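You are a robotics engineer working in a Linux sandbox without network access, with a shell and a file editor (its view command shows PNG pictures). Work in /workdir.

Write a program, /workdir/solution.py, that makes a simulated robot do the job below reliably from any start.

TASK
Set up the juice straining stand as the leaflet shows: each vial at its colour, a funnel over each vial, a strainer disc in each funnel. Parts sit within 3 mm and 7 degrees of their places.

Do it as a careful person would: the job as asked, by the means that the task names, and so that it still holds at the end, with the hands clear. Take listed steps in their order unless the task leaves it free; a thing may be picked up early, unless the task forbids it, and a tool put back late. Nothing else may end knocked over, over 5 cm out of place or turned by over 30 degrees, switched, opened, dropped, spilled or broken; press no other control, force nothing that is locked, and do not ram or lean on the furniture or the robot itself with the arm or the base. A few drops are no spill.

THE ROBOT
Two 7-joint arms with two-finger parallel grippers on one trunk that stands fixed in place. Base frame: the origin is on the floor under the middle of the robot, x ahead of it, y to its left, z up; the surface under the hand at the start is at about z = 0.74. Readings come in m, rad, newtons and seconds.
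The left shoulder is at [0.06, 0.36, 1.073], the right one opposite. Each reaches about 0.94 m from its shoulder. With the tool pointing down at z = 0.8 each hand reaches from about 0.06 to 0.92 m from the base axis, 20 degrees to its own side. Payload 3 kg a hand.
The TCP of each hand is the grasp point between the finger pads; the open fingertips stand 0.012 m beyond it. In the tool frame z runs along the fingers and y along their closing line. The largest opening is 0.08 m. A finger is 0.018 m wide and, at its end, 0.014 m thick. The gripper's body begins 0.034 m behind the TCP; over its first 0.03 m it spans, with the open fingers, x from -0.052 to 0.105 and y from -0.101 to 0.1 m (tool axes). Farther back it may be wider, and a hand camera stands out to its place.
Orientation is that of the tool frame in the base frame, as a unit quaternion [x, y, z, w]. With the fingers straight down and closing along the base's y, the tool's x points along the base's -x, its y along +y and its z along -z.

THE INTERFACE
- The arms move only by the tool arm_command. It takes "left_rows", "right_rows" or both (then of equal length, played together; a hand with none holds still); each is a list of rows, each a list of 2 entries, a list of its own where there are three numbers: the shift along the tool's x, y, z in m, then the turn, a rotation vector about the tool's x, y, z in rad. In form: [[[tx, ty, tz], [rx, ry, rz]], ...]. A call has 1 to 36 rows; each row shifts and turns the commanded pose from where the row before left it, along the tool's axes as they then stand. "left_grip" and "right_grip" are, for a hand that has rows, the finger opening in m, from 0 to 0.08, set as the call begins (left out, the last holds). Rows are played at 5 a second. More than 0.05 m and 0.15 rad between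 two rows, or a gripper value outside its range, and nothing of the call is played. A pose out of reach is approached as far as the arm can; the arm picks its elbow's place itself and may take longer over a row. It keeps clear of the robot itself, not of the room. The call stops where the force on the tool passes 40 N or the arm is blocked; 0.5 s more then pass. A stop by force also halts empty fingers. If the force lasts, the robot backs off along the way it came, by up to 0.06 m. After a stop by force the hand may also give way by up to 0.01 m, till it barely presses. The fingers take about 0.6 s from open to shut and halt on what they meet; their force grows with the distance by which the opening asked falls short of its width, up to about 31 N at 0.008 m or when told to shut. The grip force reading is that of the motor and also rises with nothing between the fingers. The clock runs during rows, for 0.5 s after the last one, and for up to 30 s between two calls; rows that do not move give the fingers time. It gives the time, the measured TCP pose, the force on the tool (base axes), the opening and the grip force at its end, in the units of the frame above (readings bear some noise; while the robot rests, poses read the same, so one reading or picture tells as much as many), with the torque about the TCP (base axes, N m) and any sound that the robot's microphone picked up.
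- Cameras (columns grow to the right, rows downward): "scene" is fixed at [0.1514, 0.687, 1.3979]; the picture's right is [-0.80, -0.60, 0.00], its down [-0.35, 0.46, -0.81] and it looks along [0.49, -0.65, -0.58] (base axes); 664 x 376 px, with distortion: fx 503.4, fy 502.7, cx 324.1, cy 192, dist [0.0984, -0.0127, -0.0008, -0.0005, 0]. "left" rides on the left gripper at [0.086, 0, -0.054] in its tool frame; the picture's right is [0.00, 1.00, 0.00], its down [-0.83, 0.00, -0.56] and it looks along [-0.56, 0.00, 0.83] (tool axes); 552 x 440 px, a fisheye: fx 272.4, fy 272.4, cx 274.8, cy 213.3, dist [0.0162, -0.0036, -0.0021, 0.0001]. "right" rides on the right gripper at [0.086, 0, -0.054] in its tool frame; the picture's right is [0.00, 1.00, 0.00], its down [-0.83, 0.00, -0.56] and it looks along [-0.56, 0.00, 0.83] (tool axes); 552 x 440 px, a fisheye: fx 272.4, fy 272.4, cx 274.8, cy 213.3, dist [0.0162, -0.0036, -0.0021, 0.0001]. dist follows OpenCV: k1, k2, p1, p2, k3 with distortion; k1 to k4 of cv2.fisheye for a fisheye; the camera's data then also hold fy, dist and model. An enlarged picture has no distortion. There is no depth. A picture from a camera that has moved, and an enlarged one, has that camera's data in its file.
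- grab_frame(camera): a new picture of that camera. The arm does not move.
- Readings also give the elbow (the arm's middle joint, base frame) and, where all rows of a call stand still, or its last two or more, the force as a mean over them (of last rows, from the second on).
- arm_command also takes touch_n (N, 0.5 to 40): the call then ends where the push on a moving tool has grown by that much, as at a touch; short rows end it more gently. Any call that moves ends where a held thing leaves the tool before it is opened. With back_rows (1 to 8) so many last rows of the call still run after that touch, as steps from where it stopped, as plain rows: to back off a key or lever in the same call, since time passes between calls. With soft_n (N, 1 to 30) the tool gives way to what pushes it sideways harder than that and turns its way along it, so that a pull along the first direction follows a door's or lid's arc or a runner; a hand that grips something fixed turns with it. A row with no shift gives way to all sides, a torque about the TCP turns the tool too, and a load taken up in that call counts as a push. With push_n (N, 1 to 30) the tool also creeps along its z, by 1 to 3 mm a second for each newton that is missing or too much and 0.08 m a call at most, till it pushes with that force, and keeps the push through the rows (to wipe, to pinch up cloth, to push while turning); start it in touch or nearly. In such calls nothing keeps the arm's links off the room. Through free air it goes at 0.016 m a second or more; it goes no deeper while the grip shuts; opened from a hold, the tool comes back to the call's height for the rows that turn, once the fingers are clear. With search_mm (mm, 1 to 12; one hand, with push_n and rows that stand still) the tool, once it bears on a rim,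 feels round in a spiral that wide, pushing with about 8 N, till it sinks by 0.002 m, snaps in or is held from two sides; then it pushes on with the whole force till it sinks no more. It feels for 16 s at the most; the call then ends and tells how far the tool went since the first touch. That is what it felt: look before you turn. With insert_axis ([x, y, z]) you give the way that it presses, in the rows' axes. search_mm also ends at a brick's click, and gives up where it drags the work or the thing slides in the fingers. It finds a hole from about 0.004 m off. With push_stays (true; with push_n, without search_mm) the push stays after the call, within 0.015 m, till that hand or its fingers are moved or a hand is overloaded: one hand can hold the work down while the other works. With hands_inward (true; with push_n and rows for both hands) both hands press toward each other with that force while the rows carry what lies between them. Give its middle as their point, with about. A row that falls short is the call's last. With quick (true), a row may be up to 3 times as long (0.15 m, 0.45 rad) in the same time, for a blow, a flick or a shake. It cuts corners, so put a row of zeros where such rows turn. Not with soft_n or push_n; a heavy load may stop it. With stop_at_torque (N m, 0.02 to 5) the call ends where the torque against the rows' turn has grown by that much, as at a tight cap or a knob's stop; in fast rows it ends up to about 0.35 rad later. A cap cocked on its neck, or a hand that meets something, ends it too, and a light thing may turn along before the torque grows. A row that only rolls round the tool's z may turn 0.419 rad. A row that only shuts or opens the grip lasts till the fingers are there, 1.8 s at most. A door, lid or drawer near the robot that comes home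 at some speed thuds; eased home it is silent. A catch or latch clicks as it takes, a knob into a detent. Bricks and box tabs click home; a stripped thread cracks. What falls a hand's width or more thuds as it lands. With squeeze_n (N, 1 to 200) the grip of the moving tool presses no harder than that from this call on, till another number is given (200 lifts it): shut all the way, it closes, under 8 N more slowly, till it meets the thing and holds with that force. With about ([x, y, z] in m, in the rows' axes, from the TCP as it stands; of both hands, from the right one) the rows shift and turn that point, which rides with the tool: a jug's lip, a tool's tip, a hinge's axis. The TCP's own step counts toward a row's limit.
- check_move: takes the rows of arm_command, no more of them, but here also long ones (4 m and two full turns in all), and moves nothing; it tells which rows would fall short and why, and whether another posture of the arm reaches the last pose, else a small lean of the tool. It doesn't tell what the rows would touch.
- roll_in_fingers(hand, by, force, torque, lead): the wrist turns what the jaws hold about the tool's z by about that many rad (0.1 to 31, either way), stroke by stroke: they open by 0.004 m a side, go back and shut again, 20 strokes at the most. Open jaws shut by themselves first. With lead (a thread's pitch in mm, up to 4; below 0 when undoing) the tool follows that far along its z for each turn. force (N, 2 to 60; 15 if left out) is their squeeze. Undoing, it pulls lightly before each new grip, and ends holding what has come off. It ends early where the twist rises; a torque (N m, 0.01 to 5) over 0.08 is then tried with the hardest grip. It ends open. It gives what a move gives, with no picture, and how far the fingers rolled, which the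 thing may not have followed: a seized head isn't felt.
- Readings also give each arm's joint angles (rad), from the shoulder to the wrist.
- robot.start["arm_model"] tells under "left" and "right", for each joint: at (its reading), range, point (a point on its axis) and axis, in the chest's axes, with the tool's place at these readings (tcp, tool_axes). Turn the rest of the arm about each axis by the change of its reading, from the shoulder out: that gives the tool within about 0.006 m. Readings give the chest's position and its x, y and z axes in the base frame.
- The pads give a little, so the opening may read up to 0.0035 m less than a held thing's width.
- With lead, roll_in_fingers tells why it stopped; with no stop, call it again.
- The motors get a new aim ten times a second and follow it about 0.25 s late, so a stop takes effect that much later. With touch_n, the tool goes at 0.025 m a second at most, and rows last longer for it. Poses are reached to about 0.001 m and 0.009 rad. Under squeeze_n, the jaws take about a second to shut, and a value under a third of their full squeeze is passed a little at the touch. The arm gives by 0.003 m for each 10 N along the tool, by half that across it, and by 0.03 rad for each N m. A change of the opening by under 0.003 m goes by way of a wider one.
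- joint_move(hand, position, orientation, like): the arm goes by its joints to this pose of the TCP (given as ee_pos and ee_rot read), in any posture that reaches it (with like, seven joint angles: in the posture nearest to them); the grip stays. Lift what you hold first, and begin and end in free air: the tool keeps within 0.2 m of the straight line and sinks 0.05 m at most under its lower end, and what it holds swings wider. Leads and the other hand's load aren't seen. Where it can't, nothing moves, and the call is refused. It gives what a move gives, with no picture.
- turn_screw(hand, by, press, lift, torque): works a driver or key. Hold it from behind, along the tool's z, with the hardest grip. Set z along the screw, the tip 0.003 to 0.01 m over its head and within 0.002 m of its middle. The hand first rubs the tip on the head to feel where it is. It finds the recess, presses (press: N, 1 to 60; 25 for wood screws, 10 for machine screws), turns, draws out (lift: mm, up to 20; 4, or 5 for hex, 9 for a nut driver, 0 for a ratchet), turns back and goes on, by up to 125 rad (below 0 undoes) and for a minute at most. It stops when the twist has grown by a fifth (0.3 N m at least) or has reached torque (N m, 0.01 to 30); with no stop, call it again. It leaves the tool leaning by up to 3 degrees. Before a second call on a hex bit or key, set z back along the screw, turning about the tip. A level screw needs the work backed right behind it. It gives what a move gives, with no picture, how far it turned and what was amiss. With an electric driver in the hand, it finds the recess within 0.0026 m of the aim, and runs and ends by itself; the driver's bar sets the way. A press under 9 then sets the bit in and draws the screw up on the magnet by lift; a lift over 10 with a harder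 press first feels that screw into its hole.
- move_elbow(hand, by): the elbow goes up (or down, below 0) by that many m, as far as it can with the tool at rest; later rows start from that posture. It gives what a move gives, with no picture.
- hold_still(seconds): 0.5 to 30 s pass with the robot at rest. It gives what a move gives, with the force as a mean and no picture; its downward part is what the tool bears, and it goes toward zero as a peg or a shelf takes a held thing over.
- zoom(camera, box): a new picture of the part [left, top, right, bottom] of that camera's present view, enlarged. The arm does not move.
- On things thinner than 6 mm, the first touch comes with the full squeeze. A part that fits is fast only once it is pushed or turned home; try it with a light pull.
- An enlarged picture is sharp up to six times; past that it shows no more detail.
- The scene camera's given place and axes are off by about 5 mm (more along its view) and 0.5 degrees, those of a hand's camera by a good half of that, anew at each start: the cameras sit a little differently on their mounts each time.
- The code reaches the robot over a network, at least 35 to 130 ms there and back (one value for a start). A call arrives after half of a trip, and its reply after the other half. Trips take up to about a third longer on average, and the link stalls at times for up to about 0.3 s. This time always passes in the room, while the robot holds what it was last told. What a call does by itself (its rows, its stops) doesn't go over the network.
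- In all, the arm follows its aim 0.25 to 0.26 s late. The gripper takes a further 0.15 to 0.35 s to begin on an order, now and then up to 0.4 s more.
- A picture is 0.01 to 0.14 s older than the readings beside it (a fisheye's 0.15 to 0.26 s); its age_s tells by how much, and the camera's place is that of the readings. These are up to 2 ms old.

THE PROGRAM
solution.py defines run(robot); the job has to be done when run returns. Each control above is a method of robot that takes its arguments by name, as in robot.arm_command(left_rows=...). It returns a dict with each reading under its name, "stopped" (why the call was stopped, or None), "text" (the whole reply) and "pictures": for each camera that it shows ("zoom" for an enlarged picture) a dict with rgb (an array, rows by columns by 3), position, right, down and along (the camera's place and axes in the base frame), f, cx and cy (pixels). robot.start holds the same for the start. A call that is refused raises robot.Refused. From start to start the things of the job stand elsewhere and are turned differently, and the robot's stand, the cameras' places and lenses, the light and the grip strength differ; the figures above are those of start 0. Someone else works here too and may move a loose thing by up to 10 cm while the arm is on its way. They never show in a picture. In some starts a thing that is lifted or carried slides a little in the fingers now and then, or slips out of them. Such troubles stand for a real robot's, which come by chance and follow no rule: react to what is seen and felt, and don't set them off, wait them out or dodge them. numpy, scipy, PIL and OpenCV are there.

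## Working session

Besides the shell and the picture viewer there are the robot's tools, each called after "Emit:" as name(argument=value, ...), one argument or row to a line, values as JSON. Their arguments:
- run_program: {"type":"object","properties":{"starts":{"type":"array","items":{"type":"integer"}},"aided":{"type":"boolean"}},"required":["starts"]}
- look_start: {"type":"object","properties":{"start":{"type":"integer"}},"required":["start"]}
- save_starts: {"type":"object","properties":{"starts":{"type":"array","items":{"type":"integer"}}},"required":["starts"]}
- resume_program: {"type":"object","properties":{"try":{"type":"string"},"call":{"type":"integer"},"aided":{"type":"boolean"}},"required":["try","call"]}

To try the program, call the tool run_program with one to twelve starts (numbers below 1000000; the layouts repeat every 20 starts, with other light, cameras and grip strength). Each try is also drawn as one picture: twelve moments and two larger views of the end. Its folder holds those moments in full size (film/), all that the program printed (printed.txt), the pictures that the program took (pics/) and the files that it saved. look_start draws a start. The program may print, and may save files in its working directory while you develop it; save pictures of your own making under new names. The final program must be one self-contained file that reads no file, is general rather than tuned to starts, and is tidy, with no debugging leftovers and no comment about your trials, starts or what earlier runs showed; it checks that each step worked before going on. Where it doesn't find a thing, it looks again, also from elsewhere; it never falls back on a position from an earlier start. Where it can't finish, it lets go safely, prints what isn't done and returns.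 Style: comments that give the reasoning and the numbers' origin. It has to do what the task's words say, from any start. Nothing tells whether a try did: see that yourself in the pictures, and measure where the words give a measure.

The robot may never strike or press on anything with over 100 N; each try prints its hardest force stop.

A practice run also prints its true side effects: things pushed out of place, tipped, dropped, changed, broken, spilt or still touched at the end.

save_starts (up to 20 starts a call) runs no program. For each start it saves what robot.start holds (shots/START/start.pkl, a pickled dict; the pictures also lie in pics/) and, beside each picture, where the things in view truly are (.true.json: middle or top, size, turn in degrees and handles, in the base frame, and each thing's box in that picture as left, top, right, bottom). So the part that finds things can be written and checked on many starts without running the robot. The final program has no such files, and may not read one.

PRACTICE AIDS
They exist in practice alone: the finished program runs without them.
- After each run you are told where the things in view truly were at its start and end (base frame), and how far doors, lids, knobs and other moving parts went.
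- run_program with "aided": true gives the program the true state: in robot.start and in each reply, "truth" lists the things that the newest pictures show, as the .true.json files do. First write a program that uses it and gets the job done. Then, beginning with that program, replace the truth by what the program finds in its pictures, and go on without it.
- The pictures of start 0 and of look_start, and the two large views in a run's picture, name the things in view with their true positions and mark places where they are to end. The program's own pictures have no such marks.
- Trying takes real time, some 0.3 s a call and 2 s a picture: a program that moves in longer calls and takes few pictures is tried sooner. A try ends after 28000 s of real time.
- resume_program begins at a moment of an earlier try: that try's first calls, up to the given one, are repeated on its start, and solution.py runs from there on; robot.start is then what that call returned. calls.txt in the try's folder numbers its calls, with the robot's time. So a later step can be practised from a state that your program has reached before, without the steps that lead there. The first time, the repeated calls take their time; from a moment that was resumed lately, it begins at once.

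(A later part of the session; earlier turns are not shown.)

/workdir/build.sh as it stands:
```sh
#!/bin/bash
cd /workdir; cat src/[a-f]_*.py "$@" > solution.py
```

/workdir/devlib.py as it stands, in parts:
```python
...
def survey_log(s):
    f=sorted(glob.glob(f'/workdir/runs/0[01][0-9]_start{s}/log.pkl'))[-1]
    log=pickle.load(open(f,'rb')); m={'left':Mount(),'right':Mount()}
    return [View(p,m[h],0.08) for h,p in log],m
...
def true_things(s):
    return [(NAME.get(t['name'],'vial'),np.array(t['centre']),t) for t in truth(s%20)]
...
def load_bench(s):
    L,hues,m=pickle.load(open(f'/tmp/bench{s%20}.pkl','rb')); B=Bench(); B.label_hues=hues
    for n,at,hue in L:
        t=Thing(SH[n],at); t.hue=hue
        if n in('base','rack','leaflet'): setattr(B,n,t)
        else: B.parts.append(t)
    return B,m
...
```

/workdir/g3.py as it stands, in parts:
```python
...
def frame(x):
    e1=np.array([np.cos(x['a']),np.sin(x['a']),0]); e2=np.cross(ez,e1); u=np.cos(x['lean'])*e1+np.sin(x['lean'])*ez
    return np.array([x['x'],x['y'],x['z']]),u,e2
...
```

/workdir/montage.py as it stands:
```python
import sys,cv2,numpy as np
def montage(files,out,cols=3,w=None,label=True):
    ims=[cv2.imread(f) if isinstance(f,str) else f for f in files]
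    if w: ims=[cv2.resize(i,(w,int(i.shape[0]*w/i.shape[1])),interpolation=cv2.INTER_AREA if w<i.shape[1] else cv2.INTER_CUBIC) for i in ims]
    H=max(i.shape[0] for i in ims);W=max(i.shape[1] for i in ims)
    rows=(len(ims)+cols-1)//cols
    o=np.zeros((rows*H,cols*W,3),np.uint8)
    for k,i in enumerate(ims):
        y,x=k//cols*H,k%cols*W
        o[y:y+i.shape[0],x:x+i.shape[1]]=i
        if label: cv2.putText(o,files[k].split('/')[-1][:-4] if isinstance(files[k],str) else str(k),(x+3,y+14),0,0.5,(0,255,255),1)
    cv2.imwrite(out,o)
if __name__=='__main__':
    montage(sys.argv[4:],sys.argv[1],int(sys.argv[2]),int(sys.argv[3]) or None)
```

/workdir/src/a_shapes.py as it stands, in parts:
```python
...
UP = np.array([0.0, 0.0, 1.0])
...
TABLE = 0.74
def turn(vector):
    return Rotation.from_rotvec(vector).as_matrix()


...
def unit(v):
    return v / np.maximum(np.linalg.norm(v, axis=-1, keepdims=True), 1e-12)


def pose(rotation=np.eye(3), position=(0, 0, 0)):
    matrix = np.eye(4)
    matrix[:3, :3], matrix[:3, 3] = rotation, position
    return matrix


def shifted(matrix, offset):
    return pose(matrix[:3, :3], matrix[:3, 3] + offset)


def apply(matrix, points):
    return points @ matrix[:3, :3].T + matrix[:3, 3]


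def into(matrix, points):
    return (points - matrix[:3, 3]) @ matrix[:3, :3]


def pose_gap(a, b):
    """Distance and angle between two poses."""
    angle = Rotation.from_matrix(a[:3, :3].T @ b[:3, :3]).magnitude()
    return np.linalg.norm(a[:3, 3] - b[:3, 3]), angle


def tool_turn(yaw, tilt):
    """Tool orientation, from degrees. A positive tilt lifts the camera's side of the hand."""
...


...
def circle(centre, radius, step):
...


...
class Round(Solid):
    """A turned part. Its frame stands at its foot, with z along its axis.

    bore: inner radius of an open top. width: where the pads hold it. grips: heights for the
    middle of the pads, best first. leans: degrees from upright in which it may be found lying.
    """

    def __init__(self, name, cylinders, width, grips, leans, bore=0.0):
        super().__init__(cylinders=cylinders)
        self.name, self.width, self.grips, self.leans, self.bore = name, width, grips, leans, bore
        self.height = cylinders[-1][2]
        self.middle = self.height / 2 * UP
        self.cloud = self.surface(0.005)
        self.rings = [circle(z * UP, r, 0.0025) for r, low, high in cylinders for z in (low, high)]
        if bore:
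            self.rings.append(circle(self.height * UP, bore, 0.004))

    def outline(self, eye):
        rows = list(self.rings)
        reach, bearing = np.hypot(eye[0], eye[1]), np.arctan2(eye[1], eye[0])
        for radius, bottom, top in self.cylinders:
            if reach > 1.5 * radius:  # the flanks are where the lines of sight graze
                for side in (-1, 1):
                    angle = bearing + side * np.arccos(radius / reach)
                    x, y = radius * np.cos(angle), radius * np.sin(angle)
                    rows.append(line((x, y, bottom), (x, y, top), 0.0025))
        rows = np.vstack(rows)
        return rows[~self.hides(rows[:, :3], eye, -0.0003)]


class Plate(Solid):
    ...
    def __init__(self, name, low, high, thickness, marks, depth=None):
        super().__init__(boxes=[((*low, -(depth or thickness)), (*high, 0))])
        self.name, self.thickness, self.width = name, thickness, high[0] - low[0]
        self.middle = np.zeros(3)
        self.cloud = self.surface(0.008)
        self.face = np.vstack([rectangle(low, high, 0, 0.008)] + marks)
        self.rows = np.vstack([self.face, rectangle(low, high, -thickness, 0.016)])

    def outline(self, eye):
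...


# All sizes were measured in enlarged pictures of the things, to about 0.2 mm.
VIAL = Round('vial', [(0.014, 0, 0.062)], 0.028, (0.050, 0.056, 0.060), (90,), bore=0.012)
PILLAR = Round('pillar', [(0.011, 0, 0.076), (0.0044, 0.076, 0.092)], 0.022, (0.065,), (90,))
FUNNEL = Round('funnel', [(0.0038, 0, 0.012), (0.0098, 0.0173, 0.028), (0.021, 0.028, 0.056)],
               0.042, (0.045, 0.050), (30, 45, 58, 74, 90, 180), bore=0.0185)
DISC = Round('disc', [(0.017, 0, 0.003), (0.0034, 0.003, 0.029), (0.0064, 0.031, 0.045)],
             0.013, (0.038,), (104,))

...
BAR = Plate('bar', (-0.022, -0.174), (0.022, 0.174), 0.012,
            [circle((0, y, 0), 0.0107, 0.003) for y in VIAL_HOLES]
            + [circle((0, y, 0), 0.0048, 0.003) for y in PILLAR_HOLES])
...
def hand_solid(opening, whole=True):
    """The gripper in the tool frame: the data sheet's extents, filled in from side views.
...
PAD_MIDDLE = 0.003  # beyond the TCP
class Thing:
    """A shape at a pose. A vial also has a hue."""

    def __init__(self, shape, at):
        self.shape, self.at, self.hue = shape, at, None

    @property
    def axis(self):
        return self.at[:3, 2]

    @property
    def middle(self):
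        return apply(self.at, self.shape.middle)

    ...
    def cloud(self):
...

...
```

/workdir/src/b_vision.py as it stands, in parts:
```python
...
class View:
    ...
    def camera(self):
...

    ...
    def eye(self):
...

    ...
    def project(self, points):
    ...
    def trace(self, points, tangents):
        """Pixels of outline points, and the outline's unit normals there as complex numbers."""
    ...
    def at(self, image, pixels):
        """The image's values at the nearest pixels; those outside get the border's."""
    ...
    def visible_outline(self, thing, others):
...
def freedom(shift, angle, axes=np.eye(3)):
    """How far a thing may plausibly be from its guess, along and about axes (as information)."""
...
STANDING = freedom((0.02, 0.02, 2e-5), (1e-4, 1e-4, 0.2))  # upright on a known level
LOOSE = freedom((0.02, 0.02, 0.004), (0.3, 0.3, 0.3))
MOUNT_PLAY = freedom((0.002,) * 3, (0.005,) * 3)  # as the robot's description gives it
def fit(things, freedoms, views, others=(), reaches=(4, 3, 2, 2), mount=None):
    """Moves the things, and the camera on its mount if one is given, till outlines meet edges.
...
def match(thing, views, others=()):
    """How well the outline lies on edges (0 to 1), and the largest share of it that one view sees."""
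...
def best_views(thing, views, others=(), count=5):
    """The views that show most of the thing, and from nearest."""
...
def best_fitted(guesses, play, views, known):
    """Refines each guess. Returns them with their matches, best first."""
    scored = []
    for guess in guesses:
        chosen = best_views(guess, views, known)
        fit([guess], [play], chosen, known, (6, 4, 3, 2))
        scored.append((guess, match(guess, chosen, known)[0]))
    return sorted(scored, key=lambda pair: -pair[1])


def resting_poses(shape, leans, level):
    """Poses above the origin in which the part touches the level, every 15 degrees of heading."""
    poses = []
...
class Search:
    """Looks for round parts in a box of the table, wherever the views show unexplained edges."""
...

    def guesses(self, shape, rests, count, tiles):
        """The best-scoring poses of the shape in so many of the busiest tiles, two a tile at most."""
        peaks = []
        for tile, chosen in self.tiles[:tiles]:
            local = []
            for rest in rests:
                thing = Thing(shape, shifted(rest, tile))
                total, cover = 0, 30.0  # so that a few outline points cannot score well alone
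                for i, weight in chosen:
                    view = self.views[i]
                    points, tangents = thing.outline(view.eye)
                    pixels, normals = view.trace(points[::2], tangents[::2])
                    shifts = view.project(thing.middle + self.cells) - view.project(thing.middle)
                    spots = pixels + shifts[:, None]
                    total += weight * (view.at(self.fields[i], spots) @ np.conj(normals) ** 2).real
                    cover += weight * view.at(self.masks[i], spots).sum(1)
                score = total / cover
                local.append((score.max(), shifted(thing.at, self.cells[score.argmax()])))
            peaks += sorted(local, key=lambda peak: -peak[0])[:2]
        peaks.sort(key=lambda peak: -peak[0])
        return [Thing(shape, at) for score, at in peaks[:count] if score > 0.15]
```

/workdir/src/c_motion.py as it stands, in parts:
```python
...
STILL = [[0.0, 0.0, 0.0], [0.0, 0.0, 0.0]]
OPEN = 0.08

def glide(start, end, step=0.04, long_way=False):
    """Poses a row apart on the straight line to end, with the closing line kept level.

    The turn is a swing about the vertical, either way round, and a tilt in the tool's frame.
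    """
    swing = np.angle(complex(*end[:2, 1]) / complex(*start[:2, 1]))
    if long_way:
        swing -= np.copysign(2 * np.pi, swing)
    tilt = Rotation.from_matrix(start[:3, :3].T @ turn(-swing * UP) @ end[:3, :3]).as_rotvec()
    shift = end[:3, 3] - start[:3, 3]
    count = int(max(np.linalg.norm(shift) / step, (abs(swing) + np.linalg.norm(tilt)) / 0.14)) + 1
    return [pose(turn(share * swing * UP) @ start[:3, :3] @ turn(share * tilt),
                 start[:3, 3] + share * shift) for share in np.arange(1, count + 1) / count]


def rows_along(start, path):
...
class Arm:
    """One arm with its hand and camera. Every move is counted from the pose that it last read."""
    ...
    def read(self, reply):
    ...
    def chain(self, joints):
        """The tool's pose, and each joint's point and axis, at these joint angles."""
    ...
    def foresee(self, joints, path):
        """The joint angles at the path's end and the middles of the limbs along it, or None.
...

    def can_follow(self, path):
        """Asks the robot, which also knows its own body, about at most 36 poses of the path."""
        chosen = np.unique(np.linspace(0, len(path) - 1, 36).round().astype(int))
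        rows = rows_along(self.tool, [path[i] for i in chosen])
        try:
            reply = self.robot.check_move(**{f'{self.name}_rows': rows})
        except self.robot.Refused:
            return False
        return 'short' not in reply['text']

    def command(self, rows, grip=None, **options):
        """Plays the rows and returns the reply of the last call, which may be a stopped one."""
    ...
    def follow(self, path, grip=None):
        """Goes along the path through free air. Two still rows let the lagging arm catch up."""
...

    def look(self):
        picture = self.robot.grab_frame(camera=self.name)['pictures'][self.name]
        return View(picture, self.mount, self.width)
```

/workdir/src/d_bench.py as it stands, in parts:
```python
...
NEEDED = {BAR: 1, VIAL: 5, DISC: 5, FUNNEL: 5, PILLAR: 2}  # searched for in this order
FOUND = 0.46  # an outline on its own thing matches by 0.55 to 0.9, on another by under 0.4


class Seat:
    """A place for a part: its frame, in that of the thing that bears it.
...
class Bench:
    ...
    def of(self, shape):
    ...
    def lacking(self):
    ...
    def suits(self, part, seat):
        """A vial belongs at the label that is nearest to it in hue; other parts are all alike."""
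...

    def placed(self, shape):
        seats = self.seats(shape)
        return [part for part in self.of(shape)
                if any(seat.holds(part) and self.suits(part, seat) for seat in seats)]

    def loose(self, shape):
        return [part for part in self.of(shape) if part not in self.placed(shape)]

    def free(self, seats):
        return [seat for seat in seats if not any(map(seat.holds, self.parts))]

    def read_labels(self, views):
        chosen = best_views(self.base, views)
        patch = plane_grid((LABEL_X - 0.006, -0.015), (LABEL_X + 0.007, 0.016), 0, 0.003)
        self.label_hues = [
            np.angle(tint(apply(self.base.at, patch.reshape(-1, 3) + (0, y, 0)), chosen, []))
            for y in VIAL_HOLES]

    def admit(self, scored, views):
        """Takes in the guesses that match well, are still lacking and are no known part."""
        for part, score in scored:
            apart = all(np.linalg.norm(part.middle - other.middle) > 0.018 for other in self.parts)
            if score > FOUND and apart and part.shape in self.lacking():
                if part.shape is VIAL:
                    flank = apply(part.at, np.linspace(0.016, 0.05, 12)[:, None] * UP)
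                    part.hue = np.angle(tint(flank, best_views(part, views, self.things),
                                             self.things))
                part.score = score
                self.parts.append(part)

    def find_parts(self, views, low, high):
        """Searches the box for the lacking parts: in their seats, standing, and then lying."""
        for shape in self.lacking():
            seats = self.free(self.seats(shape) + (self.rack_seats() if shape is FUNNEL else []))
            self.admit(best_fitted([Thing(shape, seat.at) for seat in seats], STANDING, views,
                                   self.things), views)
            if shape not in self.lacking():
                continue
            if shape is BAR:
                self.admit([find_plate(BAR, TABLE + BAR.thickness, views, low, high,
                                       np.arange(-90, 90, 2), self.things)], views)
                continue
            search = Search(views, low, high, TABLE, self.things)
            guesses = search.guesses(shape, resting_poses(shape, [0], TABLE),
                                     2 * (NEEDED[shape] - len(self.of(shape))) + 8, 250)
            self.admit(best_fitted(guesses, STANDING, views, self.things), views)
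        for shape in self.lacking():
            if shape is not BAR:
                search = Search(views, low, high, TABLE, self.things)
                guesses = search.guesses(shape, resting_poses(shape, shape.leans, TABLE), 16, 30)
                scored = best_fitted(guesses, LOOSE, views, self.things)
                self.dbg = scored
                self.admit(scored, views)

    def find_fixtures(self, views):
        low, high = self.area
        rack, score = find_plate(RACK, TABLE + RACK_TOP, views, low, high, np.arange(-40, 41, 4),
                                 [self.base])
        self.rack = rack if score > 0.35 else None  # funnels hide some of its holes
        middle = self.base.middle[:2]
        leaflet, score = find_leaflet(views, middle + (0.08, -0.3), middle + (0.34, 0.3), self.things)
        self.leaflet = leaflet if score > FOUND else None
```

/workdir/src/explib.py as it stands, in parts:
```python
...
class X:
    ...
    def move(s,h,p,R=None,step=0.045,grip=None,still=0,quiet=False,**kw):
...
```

View /workdir/view/b.png

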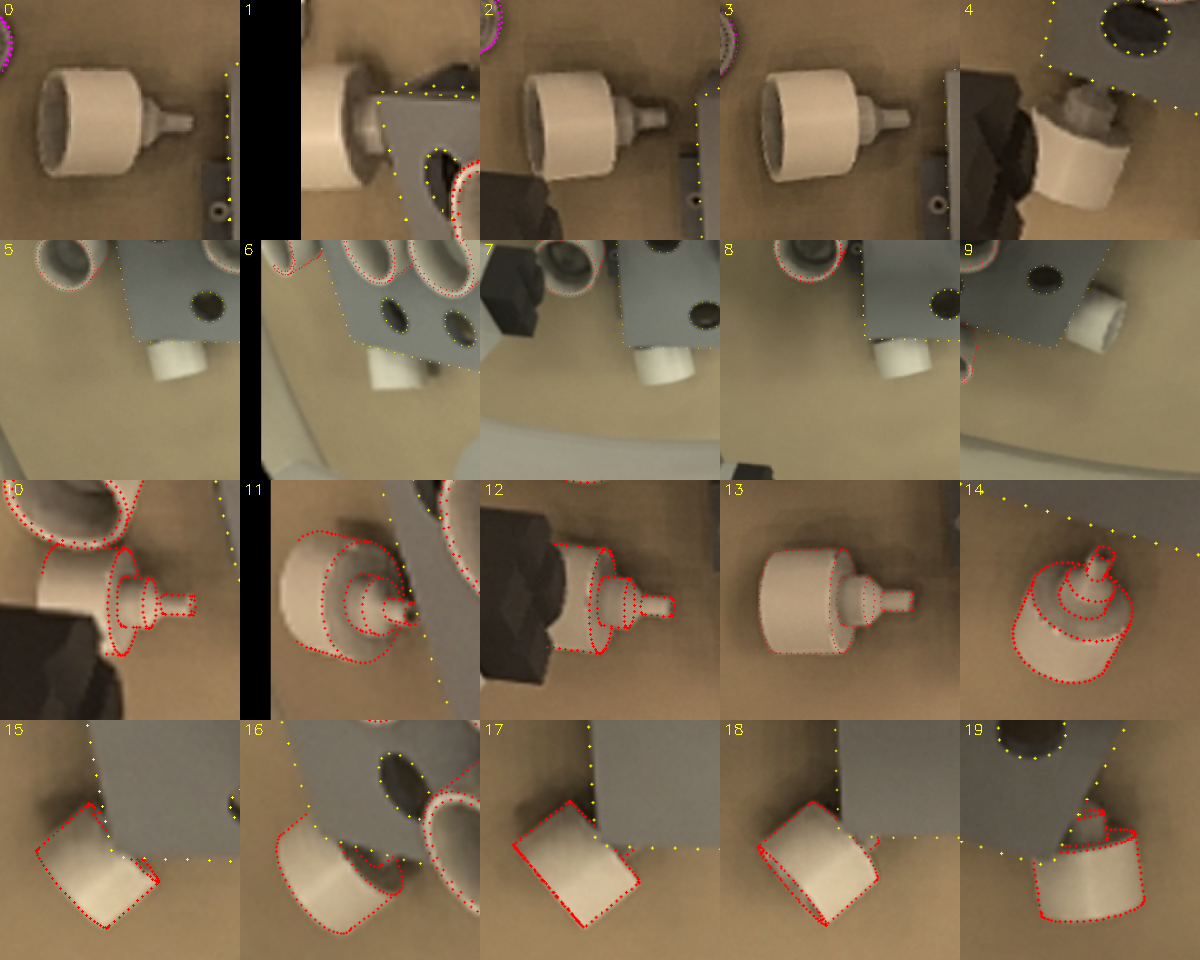

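```bash
cd /workdir; cat > t8.py <<'E'
from devlib import *
for s,P in((22,(.55,-.349,.758)),(26,(.665,-.31,.76))):
    V,m=survey_log(s); B,mm=load_bench(s)
    for h in m: m[h].error=mm[h].error
    S=Search(V,*B.area,TABLE,B.things); P=np.array(P)
    d=[np.abs(t[0][:2]-P[:2]).max() for t in S.tiles]; print(s,len(d),[(int(i),round(d[i],3)) for i in np.argsort(d)[:4]])
    print(np.array([t[0][:2]-B.base.middle[:2] for t in S.tiles[:40]]).round(2).tolist())
    S.tiles=[S.tiles[i] for i in np.argsort(d)[:4]]
    t=time.time();G=S.guesses(FUNNEL,resting_poses(FUNNEL,FUNNEL.leans,TABLE),8,4);print(time.time()-t)
    for g,sc in best_fitted(G,LOOSE,V,B.things)[:4]: print(g.middle,round(np.degrees(g.lean)),g.axis,round(sc,2))
E
python t8.py
```

```text
22 270 [(1, np.float64(0.011)), (0, np.float64(0.019)), (5, np.float64(0.021)), (16, np.float64(0.021))]
[[0.0, -0.43], [0.0, -0.46], [0.15, -0.34], [0.33, 0.5], [0.33, 0.44], [-0.03, -0.46], [0.33, 0.47], [0.0, -0.4], [-0.03, -0.49], [0.18, 0.32], [0.0, 0.38], [-0.06, -0.37], [-0.18, 0.59], [0.21, -0.22], [0.03, -0.43], [0.0, -0.49], [-0.03, -0.43], [0.03, -0.49], [0.0, 0.2], [0.33, -0.4], [-0.03, 0.41], [0.15, 0.2], [0.0, 0.32], [-0.09, -0.13], [0.33, -0.46], [-0.12, -0.13], [0.12, -0.34], [0.3, 0.44], [0.03, -0.19], [-0.12, 0.29], [0.18, 0.35], [0.18, 0.2], [0.0, 0.23], [0.15, 0.35], [0.0, 0.35], [-0.03, 0.17], [0.03, -0.46], [-0.03, -0.22], [0.03, 0.2], [-0.12, 0.2]]
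3.2692782878875732
[ 0.55  -0.376  0.758] 60 [-0.018  0.862  0.506] 0.39
[ 0.552 -0.376  0.755] 57 [-0.139  0.826  0.546] 0.38
[ 0.539 -0.365  0.762] 32 [0.358 0.382 0.852] 0.31
[ 0.549 -0.34   0.765] 26 [-0.225 -0.368  0.902] 0.3
26 281 [(0, np.float64(0.014)), (106, np.float64(0.016)), (17, np.float64(0.019)), (139, np.float64(0.019))]
[[0.12, -0.37], [0.33, 0.44], [0.33, 0.5], [0.33, 0.47], [0.15, -0.25], [0.12, -0.4], [-0.06, 0.26], [0.0, 0.26], [0.33, -0.4], [0.3, 0.41], [0.3, 0.44], [-0.18, 0.59], [0.0, -0.43], [-0.09, 0.2], [-0.03, 0.17], [0.18, -0.16], [-0.12, 0.23], [0.12, -0.34], [-0.12, 0.26], [0.0, 0.29], [0.03, 0.17], [0.09, 0.35], [-0.09, 0.26], [0.09, 0.38], [-0.09, 0.23], [-0.12, -0.13], [0.09, -0.4], [0.33, -0.46], [-0.15, -0.13], [-0.03, 0.32], [0.33, -0.19], [-0.06, 0.23], [0.03, 0.2], [0.09, 0.2], [0.33, 0.41], [-0.03, -0.31], [-0.09, -0.37], [-0.21, -0.16], [0.0, 0.32], [0.06, -0.43]]
2.056696891784668
[ 0.66  -0.336  0.752] 32 [0.364 0.381 0.85 ] 0.36
[ 0.66  -0.336  0.753] 33 [0.357 0.416 0.836] 0.33
[ 0.67  -0.334  0.759] 48 [-0.563  0.481  0.672] 0.32
[ 0.696 -0.331  0.762] 75 [-0.966  0.063  0.252] 0.26
```

```bash
cd /workdir; python - <<'E'
s=open('src/b_vision.py').read()
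a=s.index('    def guesses(self')
s=s[:a]+'''    def guesses(self, shape, rests, tiles, count):
        """The best-scoring poses of the shape in these tiles, leaving out near twins."""
        peaks = []
        for (tile, chosen), rest in product(tiles, rests):
            thing = Thing(shape, shifted(rest, tile))
            total, cover = 0, 30.0  # so that a few outline points cannot score well alone
            for i, weight in chosen:
                view = self.views[i]
                points, tangents = thing.outline(view.eye)
                pixels, normals = view.trace(points[::2], tangents[::2])
                shifts = view.project(thing.middle + self.cells) - view.project(thing.middle)
                spots = pixels + shifts[:, None]
                total += weight * (view.at(self.fields[i], spots) @ np.conj(normals) ** 2).real
                cover += weight * view.at(self.masks[i], spots).sum(1)
            score = total / cover
            thing.at = shifted(thing.at, self.cells[score.argmax()])
            peaks.append((score.max(), thing))
        kept = []
        for score, thing in sorted(peaks, key=lambda peak: -peak[0]):
            if score < 0.15 or len(kept) == count:
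                break
            if not any(np.linalg.norm(thing.middle - other.middle) < 0.007
                       and thing.axis @ other.axis > 0.92 for other in kept):
                kept.append(thing)
        return kept
'''
s=s.replace('''    scored = []
    for guess in guesses:
        chosen = best_views(guess, views, known)
        fit([guess], [play], chosen, known, (6, 4, 3, 2))
        scored.append((guess, match(guess, chosen, known)[0]))
''','''    scored = []
    for guess in guesses:
        chosen = best_views(guess, views, known)
        fit([guess], [play], chosen[:3], known, (6, 5, 4, 3))
        score = match(guess, chosen, known)[0]
        if score > 0.3:
            fit([guess], [play], chosen, known, (3, 2, 2))
            score = match(guess, chosen, known)[0]
        scored.append((guess, score))
''')
open('src/b_vision.py','w').write(s)
s=open('src/d_bench.py').read()
a=s.index("            search = Search(views, low, high, TABLE, self.things)\n            guesses = search.guesses(shape, resting_poses(shape, [0]"); b=s.index('    def find_fixtures')
s=s[:a]+'''            search = Search(views, low, high, TABLE, self.things)
            guesses = search.guesses(shape, resting_poses(shape, [0], TABLE), search.tiles[:200],
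                                     NEEDED[shape] - len(self.of(shape)) + 8)
            self.admit(best_fitted(guesses, STANDING, views, self.things), views)
        for shape in set(self.lacking()) - {BAR}:
            search = Search(views, low, high, TABLE, self.things)
            rests = resting_poses(shape, shape.leans, TABLE)
            for first in (0, 8, 16):  # there are many ways to lie, so the busiest tiles go first
                if shape in self.lacking():
                    guesses = search.guesses(shape, rests, search.tiles[first:first + 8], 36)
                    scored = best_fitted(guesses, LOOSE, views, self.things)
                    self.dbg = scored
                    self.admit(scored, views)

'''+s[b:]
open('src/d_bench.py','w').write(s)
E
./build.sh; export OMP_NUM_THREADS=1 OPENBLAS_NUM_THREADS=1; python t6.py 22 23 33 > /tmp/a & python t6.py 26 31 24 > /tmp/b; wait; cat /tmp/a /tmp/b
```

```text
22 lack [] True True t 7+29  vial[0.732 0.44  0.771] lean 0 sc 0.70 d 2.4 true 0; vial[0.71  0.304 0.771] lean 0 sc 0.63 d 2.0 true 0; vial[0.548 0.448 0.771] lean 0 sc 0.57 d 1.2 true 0; vial[0.537 0.507 0.771] lean 0 sc 0.54 d 2.0 true 0; funnel[ 0.55  -0.349  0.758] lean 57 sc 0.75 d 0.6 true 58; [(0.75, 57), (0.74, 57), (0.74, 58), (0.57, 51), (0.4, 92), (0.4, 28)]
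23 lack [] True True t 7+32  funnel[ 0.653 -0.472  0.76 ] lean 87 sc 0.61 d 1.8 true 90; [(0.61, 87), (0.55, 92), (0.51, 168), (0.42, 51), (0.41, 63), (0.4, 112)]
33 lack [] True True t 7+30  vial[0.678 0.569 0.771] lean 0 sc 0.75 d 2.3 true 0; funnel[ 0.657 -0.161  0.762] lean 49 sc 0.79 d 1.3 true 48; funnel[ 0.774 -0.204  0.758] lean 59 sc 0.67 d 1.5 true 59; [(0.79, 49), (0.79, 49), (0.78, 49), (0.78, 48), (0.71, 52), (0.68, 45)]
26 lack [] True True t 7+30  funnel[ 0.659 -0.333  0.759] lean 60 sc 0.70 d 100.5 true ?; [(0.7, 60), (0.7, 60), (0.45, 171), (0.44, 36), (0.43, 39), (0.42, 70)]
31 lack [] True True t 7+30  funnel[ 0.717 -0.413  0.762] lean 88 sc 0.55 d 88.6 true ?; [(0.55, 88), (0.52, 92), (0.4, 65), (0.39, 72), (0.39, 72), (0.39, 72)]
24 lack [] True True t 7+29  funnel[ 0.767 -0.345  0.761] lean 88 sc 0.64 d 142.5 true ?; [(0.64, 88), (0.58, 91), (0.45, 70), (0.42, 22), (0.4, 61), (0.4, 55)]
```

```bash
cd /workdir
python - <<'E'
s=open('src/a_shapes.py').read()
s=s.replace('''    bore: inner radius of an open top. width: where the pads hold it. grips: heights for the
    middle of the pads, best first. leans: degrees from upright in which it may be found lying.
    """

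    def __init__(self, name, cylinders, width, grips, leans, bore=0.0):
        super().__init__(cylinders=cylinders)
        self.name, self.width, self.grips, self.leans, self.bore = name, width, grips, leans, bore
        self.height = cylinders[-1][2]
''','''    grips: heights for the middle of the pads, best first. leans: degrees from upright in which
    it may be found lying. bore: inner radius of an open top.
    """

    def __init__(self, name, cylinders, grips, leans, bore=0.0):
        super().__init__(cylinders=cylinders)
        self.name, self.leans, self.height = name, leans, cylinders[-1][2]
        self.grips = [(height * UP, 2 * radius) for height in grips
                      for radius, bottom, top in cylinders if bottom < height <= top]
''')
s=s.replace('''        self.name, self.thickness, self.width = name, thickness, high[0] - low[0]
''','''        self.name, self.thickness = name, thickness
        # Held across its width near the middle, with the fingertips just above its underside.
        self.grips = [(np.array([0, y, 0.0105 - thickness]), high[0] - low[0])
                      for y in (0, 0.015, -0.015)]
''')
s=s.replace("[(0.014, 0, 0.062)], 0.028, (0.050, 0.056, 0.060)","[(0.014, 0, 0.062)], (0.050, 0.056, 0.060)")
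s=s.replace("(0.0044, 0.076, 0.092)], 0.022, (0.065,)","(0.0044, 0.076, 0.092)], (0.065, 0.071)")
s=s.replace("               0.042, (0.045, 0.050), (30","               (0.045, 0.050), (30")
s=s.replace("             0.013, (0.038,), (104,))","             (0.039, 0.042), (104,))")
s=s.replace('''    """A shape at a pose. A vial also has a hue."""

    def __init__(self, shape, at):
        self.shape, self.at, self.hue = shape, at, None
''','''    """A shape at a pose. A vial also has a hue, and a part in its place a thing that bears it."""

    def __init__(self, shape, at):
        self.shape, self.at = shape, at
        self.hue = self.bearer = None
''')
open('src/a_shapes.py','w').write(s)

s=open('src/b_vision.py').read()
s=s.replace('''LOOSE = freedom(''','''SETTLED = freedom((0.003, 0.003, 2e-5), (1e-4, 1e-4, 0.02))  # the same, but seen before
LOOSE = freedom(''')
open('src/b_vision.py','w').write(s)

s=open('src/c_motion.py').read()
s=s.replace("def glide(start, end, step=0.04, long_way=False):","def glide(start, end, step=0.025, long_way=False):")
s=s.replace('''    def can_follow''','''    def stretch(self, tool):
        """About how far the wrist would be from the shoulder. It is 0.207 m behind the TCP and
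        0.088 m to the side, which it turns to the shoulder."""
        x, y, z = into(tool, self.points[0])
        return np.hypot(np.hypot(x, y) - 0.088, z + 0.207)

    def can_follow''')
s=s.replace('''    def look(self):''','''    def settle(self, target):
        """Friction leaves the tool about 1 mm off; a few more nudges bring it within 0.3 mm."""
        for _ in range(3):
            distance, angle = pose_gap(self.tool, target)
            if distance < 0.0003 and angle < 0.01:
                break
            self.follow(glide(self.tool, target))

    def feel(self, target, step, force):
        """Goes toward the target in rows of this length till the push grows by so many newtons."""
        return self.command(rows_along(self.tool, glide(self.tool, target, step)) + [STILL],
                            touch_n=force)

    def grip(self, opening):
        self.command([STILL], opening)

    def reset_elbow(self):
        """The elbow wanders sideways from move to move. This brings it back with the tool at rest."""
        for long_way in (False, True):
            foreseen = self.foresee(self.home, glide(self.home_tool, self.tool, 0.05, long_way))
            if foreseen and abs(foreseen[0][6] - self.joints[6]) < 2:  # wound the same way
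                elbow, usual = (self.chain(joints)[1][3] for joints in (self.joints, foreseen[0]))
                if np.linalg.norm(elbow - usual) > 0.05:
                    self.read(self.robot.joint_move(
                        hand=self.name, position=self.tool[:3, 3].tolist(), like=foreseen[0].tolist(),
                        orientation=Rotation.from_matrix(self.tool[:3, :3]).as_quat().tolist()))
                return

    def look(self):''')
open('src/c_motion.py','w').write(s)

s=open('src/d_bench.py').read()
s=s.replace('''    def placed(self, shape):
        seats = self.seats(shape)
        return [part for part in self.of(shape)
                if any(seat.holds(part) and self.suits(part, seat) for seat in seats)]

    def loose(self, shape):
        return [part for part in self.of(shape) if part not in self.placed(shape)]

    def free(self, seats):
        return [seat for seat in seats if not any(map(seat.holds, self.parts))]
''','''    def placed(self, shape):
        return [part for part in self.of(shape) if part.bearer]

    def loose(self, shape):
        return [part for part in self.of(shape) if not part.bearer]

    def free(self, seats):
        return [seat for seat in seats
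                if all(pose_gap(part.at, seat.at)[0] > 0.012 for part in self.of(seat.shape))]

    def note_seat(self, part):
        """Records whether the part is in a place of the leaflet that is right for it."""
        part.bearer = next((seat.bearer for seat in self.seats(part.shape)
                            if seat.holds(part) and self.suits(part, seat)), None)

    def shift(self, thing, at):
        """Records a new pose for the thing; what it bears goes with it."""
        change = at @ np.linalg.inv(thing.at)
        thing.at = at
        for part in self.parts:
            if part.bearer is thing:
                self.shift(part, change @ part.at)

    def forget(self, part):
        for other in [other for other in self.parts if other.bearer is part]:
            self.forget(other)
        if part in self.parts:
            self.parts.remove(part)

    def refit(self, thing, views, play=None):
        """Measures the thing anew. Returns whether it is there, or None if the views cannot tell."""
        others = [other for other in self.things if other is not thing]
        trial = Thing(thing.shape, thing.at)
        views = best_views(trial, views, others)
        if play is None:
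            play = SETTLED if thing.lean < 0.05 else LOOSE
        fit([trial], [play], views, others, (7, 5, 3, 2, 2))
        score, share = match(trial, views, others)
        DBG('refit', thing, trial, score, share, views)
        if share < 0.15:
            return None
        if score > THERE:
            self.shift(thing, trial.at)
            return True
        return False if share > 0.4 else None

    def review(self, views, reach):
        """Checks the loose parts within reach of a camera. Forgets and returns those that are gone."""
        gone = []
        for part in self.parts:
            near = [view for view in views if np.linalg.norm(part.middle - view.eye) < reach
                    and view.visible_outline(part, self.things)[2] > 0.6]
            if near and not part.bearer and self.refit(part, near) is False:
                gone.append(part)
        for part in gone:
            self.forget(part)
        return gone
''')
s=s.replace('''                self.parts.append(part)
''','''                self.parts.append(part)
                self.note_seat(part)
''')
s=s.replace('''under 0.4

''','''under 0.4
THERE = 0.36  # enough where the thing is expected, and in a single view

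''',1)
open('src/d_bench.py','w').write(s)
E
cat > src/e_plan.py <<'E'


# ---------------------------------------------------------------------------------------------
# Planning

FINGER_GAP = 0.006  # between each open finger and the part: twice the arm's and the camera's error
TIGHT, ROOMY = 0.003, 0.012  # the least distance to other things at a grip, and on the way
WALL = -0.593  # where the table ends at a wall, in y from the middle of the base
SLANTS = (0, 10, -10, 20, -20, 30, -30, 45, -45, 60, -60, 75, -75, 90, -90)


class Room:
    """Tells how far a hand, an arm or a carried part stays from all the rest."""

    def __init__(self, bench, things):
        self.things = things
        self.plates = [thing for thing in things if isinstance(thing.shape, Plate)]
        self.cloud = np.vstack([thing.cloud for thing in things])
        self.wall = bench.base.middle[1] + WALL

    def gap(self, solid, at, floor=TABLE + 0.001):
        """The distance to the nearest thing, or ROOMY if that is more; 0 if under the floor."""
        corners = apply(at, solid.corners)
        if corners[:, 2].min() < floor:
            return 0.0
        low, high = corners.min(0) - ROOMY, corners.max(0) + ROOMY
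        near = self.cloud[((self.cloud > low) & (self.cloud < high)).all(1)]
        gap = min(ROOMY, corners[:, 1].min() - self.wall - 0.008)
        if len(near):
            gap = min(gap, solid.distance(into(at, near)).min(),
                      *(plate.distance(corners).min() for plate in self.plates))
        return gap

    def cost(self, hand, tool):
        """Small for a roomy pose with the fingers straight down; endless if it is too tight."""
        gap = self.gap(hand, tool)
        tilt = np.degrees(np.arccos(np.clip(-tool[2, 2], -1, 1)))
        return 3 * ((ROOMY - gap) / (ROOMY - TIGHT)) ** 2 + (tilt / 45) ** 2 if gap > TIGHT else np.inf

    def admits(self, arm, joints, path):
        """The joint angles at the end of the path if the arm can follow it freely, else None."""
        foreseen = arm.foresee(joints, path)
        if foreseen:
            joints, limbs = foreseen
            gap = min(limbs[:, 1].min() - self.wall, limbs[:, 2].min() - TABLE,
                      *(thing.distance(limbs).min() for thing in self.things))
            if gap > arm.LIMB_RADIUS:
                return joints
        return None

    def route(self, arm, joints, start, end, hand, load=None, floor=TABLE + ROOMY):
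        """A path that rises, crosses as low as is roomy and sinks, with the joints at its end.

        load: a carried part's shape and its pose in the tool frame.
        """
        solids = [(hand, np.eye(4))] + ([load] if load else [])
        for long_way in (False, True):
            for rise in (0, 0.015, 0.03, 0.045, 0.06, 0.08, 0.11, 0.15, 0.2):
                height = max(start[2, 3], end[2, 3]) + rise
                a, b = (shifted(tool, (height - tool[2, 3]) * UP) for tool in (start, end))
                across = [a] + glide(a, b, long_way=long_way)
                if all(self.gap(solid, tool @ local, floor) >= ROOMY
                       for tool in across for solid, local in solids):
                    # A repeated pose is a still row, which keeps the arm from cutting the corner.
                    up, down = glide(start, a), [b] + glide(b, end)
                    path = up + across + down
                    if all(self.gap(hand, tool) > TIGHT for tool in up + down):
                        arrived = self.admits(arm, joints, path)
                        if arrived is not None:
                            return path, arrived
                    break
        return None


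def spins(shape, at):
    """The poses in which the shape looks the same as at this one."""
    step = 15 if isinstance(shape, Round) else 180
    return [at @ pose(turn(angle * UP)) for angle in np.radians(np.arange(0, 360, step))]


def swing_between(a, b):
    return abs(np.angle(complex(*a[:2, 1]) / complex(*b[:2, 1])))


class Hold:
    """A way to hold a part: the tool's pose in the part's frame, and the part's width there."""

    def __init__(self, part, local, width):
        self.part, self.local, self.width = part, local, width
        self.opening = min(OPEN, width + 2 * FINGER_GAP)

    def deliveries(self, room, seat):
        """The tool poses with the part in this seat that are not too tight, with their costs."""
        hand = hand_solid(self.opening)
        tools = [at @ self.local for at in spins(self.part.shape, seat.at)]
        return [(cost, tool) for tool in tools if np.isfinite(cost := room.cost(hand, tool))]

    def carry(self, room, arm, joints, start, seat, deliveries):
        """The path from start to a pose above the seat, by the best delivery that works, or None."""
        hand, load = hand_solid(self.width), (self.part.shape, np.linalg.inv(self.local))
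        ranked = sorted((cost + 0.2 * swing_between(start, tool) + strain(arm, tool), i)
                        for i, (cost, tool) in enumerate(deliveries))
        for cost, i in ranked[:8]:
            place = deliveries[i][1]
            hover = shifted(place, (seat.depth + ROOMY + 0.004) * UP)
            routed = np.isfinite(cost) and room.route(arm, joints, start, hover, hand, load)
            if routed and room.admits(arm, routed[1], glide(hover, place)) is not None:
                return routed[0]
        return None


def strain(arm, tool):
    """A cost for working with the arm nearly straight (0.72 m) or nearly folded (0.21 m)."""
    stretch = arm.stretch(tool)
    if not 0.225 < stretch < 0.7:
        return np.inf
    return (max(0, stretch - 0.64, 0.29 - stretch) / 0.05) ** 2


def holds_of(part):
    """Yields a least cost, a hold and the tool poses that take the part with it."""
    shape, lying = part.shape, part.lean > np.radians(12)
    frames = spins(shape, part.at)
    if lying and isinstance(shape, Round):  # only a level closing line gets a finger to each side
        heading = np.arctan2(part.axis[1], part.axis[0])
        level = turn(heading * UP) @ turn([0, part.lean, 0])
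        frames = [pose(level @ turn(angle * UP), part.at[:3, 3]) for angle in (0, np.pi)]
    for (rank, (spot, width)), slant in product(enumerate(shape.grips), SLANTS):
        rotation = tool_turn(0 if isinstance(shape, Round) else 90, slant)
        local = pose(rotation, spot - PAD_MIDDLE * rotation[:, 2])
        tips = np.array([(x, y, 0.012) for x in (-0.009, 0.009) for y in (-0.04, 0.04)])
        for group in [[frame] for frame in frames] if len(frames) == 2 else [frames]:
            # Near the table the pads go as far above their place as keeps the fingertips off it.
            lift = max(0, TABLE + 0.0015 - apply(group[0] @ local, tips)[:, 2].min())
            picks = [shifted(frame @ local, lift * UP) for frame in group]
            if lift < 0.0085:
                hold = Hold(part, np.linalg.inv(group[0]) @ picks[0], width)
                hold.frames = group
                yield 0.25 * rank + lift / 0.004, (slant / 45) ** 2, hold, picks


class Plan:
    """How one arm takes one part to one seat."""

    LOOK = 0.05  # above the pick, the camera has the part and its neighbours in clear view

    def __init__(self, arm, hold, pick, seat, deliveries):
        self.arm, self.hold, self.pick, self.seat = arm, hold, pick, seat
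        self.deliveries = deliveries
        self.approach = self.path = self.draw = None

    def works(self, room):
        """Works out the paths and tells whether they are all free."""
        arm, part, hand = self.arm, self.hold.part, hand_solid(self.hold.opening)
        above = shifted(self.pick, self.LOOK * UP)
        down = glide(above, self.pick, 0.01)
        if any(room.gap(hand, tool) <= TIGHT for tool in down):
            return False
        whole = Room(room.bench, room.things + [part])
        routed = whole.route(arm, arm.joints, arm.tool, above, hand)
        self.draw = self.way_out(room)
        if not routed or self.draw is None:
            return False
        drawn = shifted(self.pick, self.draw)
        down += glide(self.pick, drawn)
        joints = room.admits(arm, routed[1], down)
        carry = joints is not None and self.hold.carry(room, arm, joints, drawn, self.seat,
                                                       self.deliveries)
        if carry:
            self.approach, self.path = routed[0], routed[0] + down + carry
        return bool(carry)

    def way_out(self, room):
        """How far a lying part has to be drawn out from under something before it can rise."""
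        part = self.hold.part
        if part.lean < np.radians(12):
            return np.zeros(3)
        hand = hand_solid(self.hold.width)
        for length in (0, 0.012, 0.024, 0.036):
            draw = length * unit(part.axis * [1, 1, 0]) + 0.002 * UP
            above = [part.cloud + draw + rise * UP for rise in np.arange(0.004, 0.05, 0.004)]
            free = min(thing.distance(np.vstack(above)).min() for thing in room.things) > 0.001
            if free and room.gap(hand, shifted(self.pick, draw)) > TIGHT:
                return draw
        return None


def plans(bench, arms, tasks, tries=120):
    """Yields workable plans for any of the tasks, which are pairs of part and seat, best first."""
    rooms = {part: Room(bench, [thing for thing in bench.things if thing is not part])
             for part, _ in tasks}
    holds = sorted(((cost + least, cost, hold, picks, seat) for part, seat in tasks
                    for cost, least, hold, picks in holds_of(part)), key=lambda entry: entry[0])
    waiting = []
    for i, (_, cost, hold, picks, seat) in enumerate(holds):
        room, hand = rooms[hold.part], hand_solid(hold.opening)
        picks = [(extra, pick) for pick in picks if np.isfinite(extra := room.cost(hand, pick))]
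        deliveries = hold.deliveries(room, seat) if picks else []
        for arm, (extra, pick) in product(arms, picks):
            rest = min((there + 0.2 * swing_between(pick, tool) + strain(arm, tool)
                        for there, tool in deliveries), default=np.inf)
            travel = 0.1 * swing_between(arm.tool, pick) + 0.8 * pose_gap(arm.tool, pick)[0]
            total = cost + extra + strain(arm, pick) + rest + travel
            if np.isfinite(total):
                waiting.append((total, Plan(arm, hold, pick, seat, deliveries)))
        # A plan is tried once no hold that is still to come can give a better one.
        bound = holds[i + 1][0] if i + 1 < len(holds) else np.inf
        waiting.sort(key=lambda entry: -entry[0])
        while waiting and waiting[-1][0] <= bound and tries:
            cost, plan = waiting.pop()
            plan.cost = cost
            tries -= 1
            if plan.works(rooms[plan.hold.part]):
                plan.tries = tries
                yield plan
        if not tries:
            return
E
sed -i 's/        self.things = things\n        self.plates/X/' src/e_plan.py
python - <<'E'
s=open('/workdir/src/e_plan.py').read()
s=s.replace("        self.things = things\n        self.plates","        self.bench, self.things = bench, things\n        self.plates")
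open('/workdir/src/e_plan.py','w').write(s)
E
echo 'def DBG(*a): pass' > src/dev_off.py; ./build.sh src/dev_off.py
export OMP_NUM_THREADS=1 OPENBLAS_NUM_THREADS=1; python t6.py 20 21 25 27 > /tmp/a & python t6.py 28 29 30 32 > /tmp/b; wait; cut -c1-50 /tmp/a /tmp/b
```

```text
20 lack [] True True t 6+30  funnel[ 0.713 -0.161 
21 lack [] True True t 7+19  vial[0.466 0.412 0.77
25 lack [] True True t 7+19  []
27 lack [] True True t 7+17  []
28 lack [] True True t 7+18  []
29 lack [] True True t 6+31  vial[0.455 0.417 0.77
30 lack [] True True t 7+19  []
32 lack [] True True t 7+17  vial[0.549 0.48  0.77
```

```bash
cd /workdir; cat > t9.py <<'E'
from devlib import *
class R: pass
def yt(T):
    return f'{np.degrees(np.arctan2(-T[0,1],T[1,1])):.0f}/{np.degrees(np.arctan2(T[2,0],-T[2,2])):.0f}'
for s in map(int,sys.argv[1:]):
    B,m=load_bench(s); r=R(); r.start=pickle.load(open(f'shots/{s%20}/start.pkl','rb'))
    arms=[Arm(r,'left'),Arm(r,'right')]
    def go(a,T,q=None):
        for lw in (False,True):
            f=a.foresee(a.home,glide(a.home_tool,T,.05,lw))
            if f and (q is None or abs(f[0][6]-q[6])<2): a.tool,a.joints=T,f[0]; return
        a.tool,a.joints=T,q
    for a in arms: go(a,a.rest)
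    out=[];T0=time.time()
    for shape in (VIAL,PILLAR,BAR,FUNNEL,DISC):
        while B.loose(shape):
            t0=time.time(); seats=B.free(B.seats(shape)); L=B.loose(shape)
            if shape in(FUNNEL,DISC): seats=seats[:1]
            p=None
            for grp in ([x for x in L if x.lean>.2],L):
                tasks=[(x,se) for x in grp for se in seats if B.suits(x,se)]
                p=p or next(plans(B,arms,tasks),None)
            if not p:
                out.append(f'**NO {shape.name} {L[0].middle} {np.degrees(L[0].lean):.0f} {time.time()-t0:.0f}s**'); x,se=[(x,se) for x in L for se in seats if B.suits(x,se)][0]
            else:
                x,se=p.hold.part,p.seat
                if p.cost>1.6 or p.tries<110 or time.time()-t0>4: out.append(f'{shape.name[0]}{p.arm.name[0].upper()} c{p.cost:.1f} n{120-p.tries} {yt(p.pick)}>{yt(p.path[-1])} z{max(t[2,3] for t in p.path[len(p.approach):]):.2f} {time.time()-t0:.0f}s'+(f' lean{np.degrees(x.lean):.0f} draw{np.linalg.norm(p.draw):.3f}' if x.lean>.2 else ''))
                q=p.arm.foresee(p.arm.joints,p.path)[0]; go(p.arm,shifted(p.path[-1],.03*UP),q)
                for a in arms:
                    if a is not p.arm: go(a,a.rest)
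            x.at=se.at; x.bearer=se.bearer
    print(s,f'{time.time()-T0:.0f}s',' | '.join(out),flush=True)
E
export OMP_NUM_THREADS=1 OPENBLAS_NUM_THREADS=1; timeout 500 python t9.py 20 21 22 23 > /tmp/a & timeout 500 python t9.py 26 27 29 33 > /tmp/b; wait; cat /tmp/a /tmp/b
```

```text
20 75s vL c3.1 n1 0/-30>-60/-30 z0.88 3s | **NO bar [0.842 0.195 0.752] 0 0s** | **NO funnel [ 0.71  -0.27   0.778] 0 11s** | **NO funnel [ 0.77  -0.242  0.778] 0 9s** | **NO funnel [ 0.74  -0.38   0.768] 0 7s** | **NO funnel [ 0.887 -0.243  0.768] 0 4s** | **NO funnel [ 0.713 -0.161  0.762] 49 0s** | dL c0.9 n1 -60/-0>-60/-0 z0.93 6s | dL c1.1 n1 -30/0>-30/-0 z0.93 5s | dL c2.2 n115 -15/-10>-15/-10 z0.92 8s | **NO disc [ 0.626 -0.267  0.763] 0 7s** | **NO disc [ 0.658 -0.44   0.762] 0 4s**
21 51s fR c0.5 n1 90/-0>90/0 z0.90 5s | fR c0.7 n1 90/-0>90/0 z0.92 4s | dL c1.4 n1 15/0>15/0 z0.92 7s | dL c1.1 n1 15/0>15/0 z0.92 5s | dL c1.1 n1 15/0>15/0 z0.92 4s | dL c2.2 n1 -60/-10>-60/-10 z0.92 3s | dL c2.4 n1 -60/-10>-60/-10 z0.92 2s
22 61s fL c0.7 n1 -120/10>-120/10 z0.90 5s | fL c0.8 n44 -75/-10>-75/-10 z0.92 6s | **NO funnel [ 0.706 -0.232  0.768] 0 8s** | **NO funnel [ 0.634 -0.388  0.768] 0 7s** | **NO funnel [ 0.55  -0.349  0.758] 57 2s** | dL c1.0 n1 -75/-0>-75/-0 z0.93 6s | dL c1.1 n2 -105/-0>-105/-0 z0.93 5s | dL c1.3 n22 15/0>15/0 z0.93 4s | dL c1.7 n42 -30/-10>-30/-10 z0.92 4s | **NO disc [ 0.511 -0.414  0.763] 0 2s**
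23 45s fR c0.7 n1 -15/0>-30/-0 z0.90 4s | fR c1.9 n2 -135/30>-90/30 z0.98 2s | **NO funnel [ 0.653 -0.472  0.76 ] 87 0s** | dR c0.9 n2 -90/0>-105/-0 z0.92 6s | dR c1.1 n3 -105/0>-120/-0 z0.92 5s
26 86s fL c0.9 n55 120/10>120/10 z0.90 7s | **NO funnel [ 0.56  -0.271  0.778] 0 9s** | **NO funnel [ 0.575 -0.388  0.768] 0 8s** | **NO funnel [ 0.727 -0.194  0.768] 0 7s** | **NO funnel [ 0.659 -0.333  0.759] 60 2s** | **NO disc [ 0.492 -0.182  0.763] 0 11s** | **NO disc [ 0.503 -0.252  0.763] 0 10s** | **NO disc [ 0.463 -0.309  0.763] 0 8s** | **NO disc [ 0.474 -0.374  0.763] 0 7s** | **NO disc [ 0.402 -0.135  0.763] 0 6s**
27 82s **NO bar [0.501 0.107 0.752] 0 0s** | fL c1.0 n1 121/10>135/10 z0.90 6s | **NO funnel [ 0.61  -0.219  0.778] 0 9s** | **NO funnel [ 0.61  -0.275  0.778] 0 8s** | **NO funnel [ 0.67  -0.191  0.778] 0 8s** | **NO funnel [ 0.865 -0.229  0.768] 0 6s** | dL c1.1 n1 105/-0>90/0 z0.93 7s | dL c1.1 n1 90/-0>90/0 z0.93 5s | dL c1.8 n112 120/10>120/10 z0.92 8s | **NO disc [ 0.529 -0.326  0.763] 0 8s** | dL c5.5 n51 120/45>120/45 z0.92 3s
29 77s fL c1.3 n58 120/20>120/20 z0.90 8s | **NO funnel [ 0.609 -0.269  0.778] 0 10s** | **NO funnel [ 0.669 -0.241  0.778] 0 9s** | **NO funnel [ 0.62  -0.419  0.768] 0 7s** | **NO funnel [ 0.712 -0.356  0.758] 58 2s** | dL c1.0 n1 120/-0>120/-0 z0.92 6s | dL c1.1 n4 90/-0>90/-0 z0.92 5s | dL c1.2 n20 90/-0>90/-0 z0.92 5s | **NO disc [ 0.548 -0.256  0.763] 0 7s** | **NO disc [ 0.509 -0.404  0.762] 0 5s**
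33 70s **NO bar [0.77  0.162 0.752] 0 0s** | **NO funnel [ 0.661 -0.27   0.778] 0 9s** | **NO funnel [ 0.707 -0.406  0.768] 0 8s** | **NO funnel [ 0.843 -0.299  0.768] 0 8s** | **NO funnel [ 0.657 -0.161  0.762] 49 2s** | **NO funnel [ 0.774 -0.204  0.758] 59 2s** | dL c0.8 n1 120/-0>135/-0 z0.93 7s | dL c1.1 n1 30/0>30/0 z0.93 5s | dL c1.7 n78 -15/-10>-15/-10 z0.92 7s | dL c2.0 n117 -45/-10>-45/-10 z0.92 7s | **NO disc [ 0.604 -0.363  0.763] 0 6s**
```

```bash
cd /workdir; cat > t10.py <<'E'
from devlib import *
s=27
V,m=survey_log(s); B,mm=load_bench(s)
for h in m: m[h].error=mm[h].error
b=B.base.middle; ims=[]
for v in (V[1],V[11]):
    im=draw(v,[],2)
    for dy,z,c in((-.593,.74,(0,255,0)),(-.62,0,(0,0,255)),(-.65,0,(255,0,0)),(-.68,0,(0,255,255))):
        P=np.c_[np.linspace(-.8,.54,60)+b[0],np.full(60,b[1]+dy),np.full(60,z)]
        if z==0: P=np.vstack([P,np.c_[np.full(30,b[0]+.57),np.full(30,b[1]+dy),np.linspace(.74,1.1,30)]])
        for x,y in v.project(P)*2+.5: cv2.circle(im,(int(x),int(y)),1,c,-1)
    ims.append(im[:,:600] if v is V[1] else im[200:,250:850])
montage(ims,'view/b.png',2)
E
python t10.py
```

```text
(no output)
```

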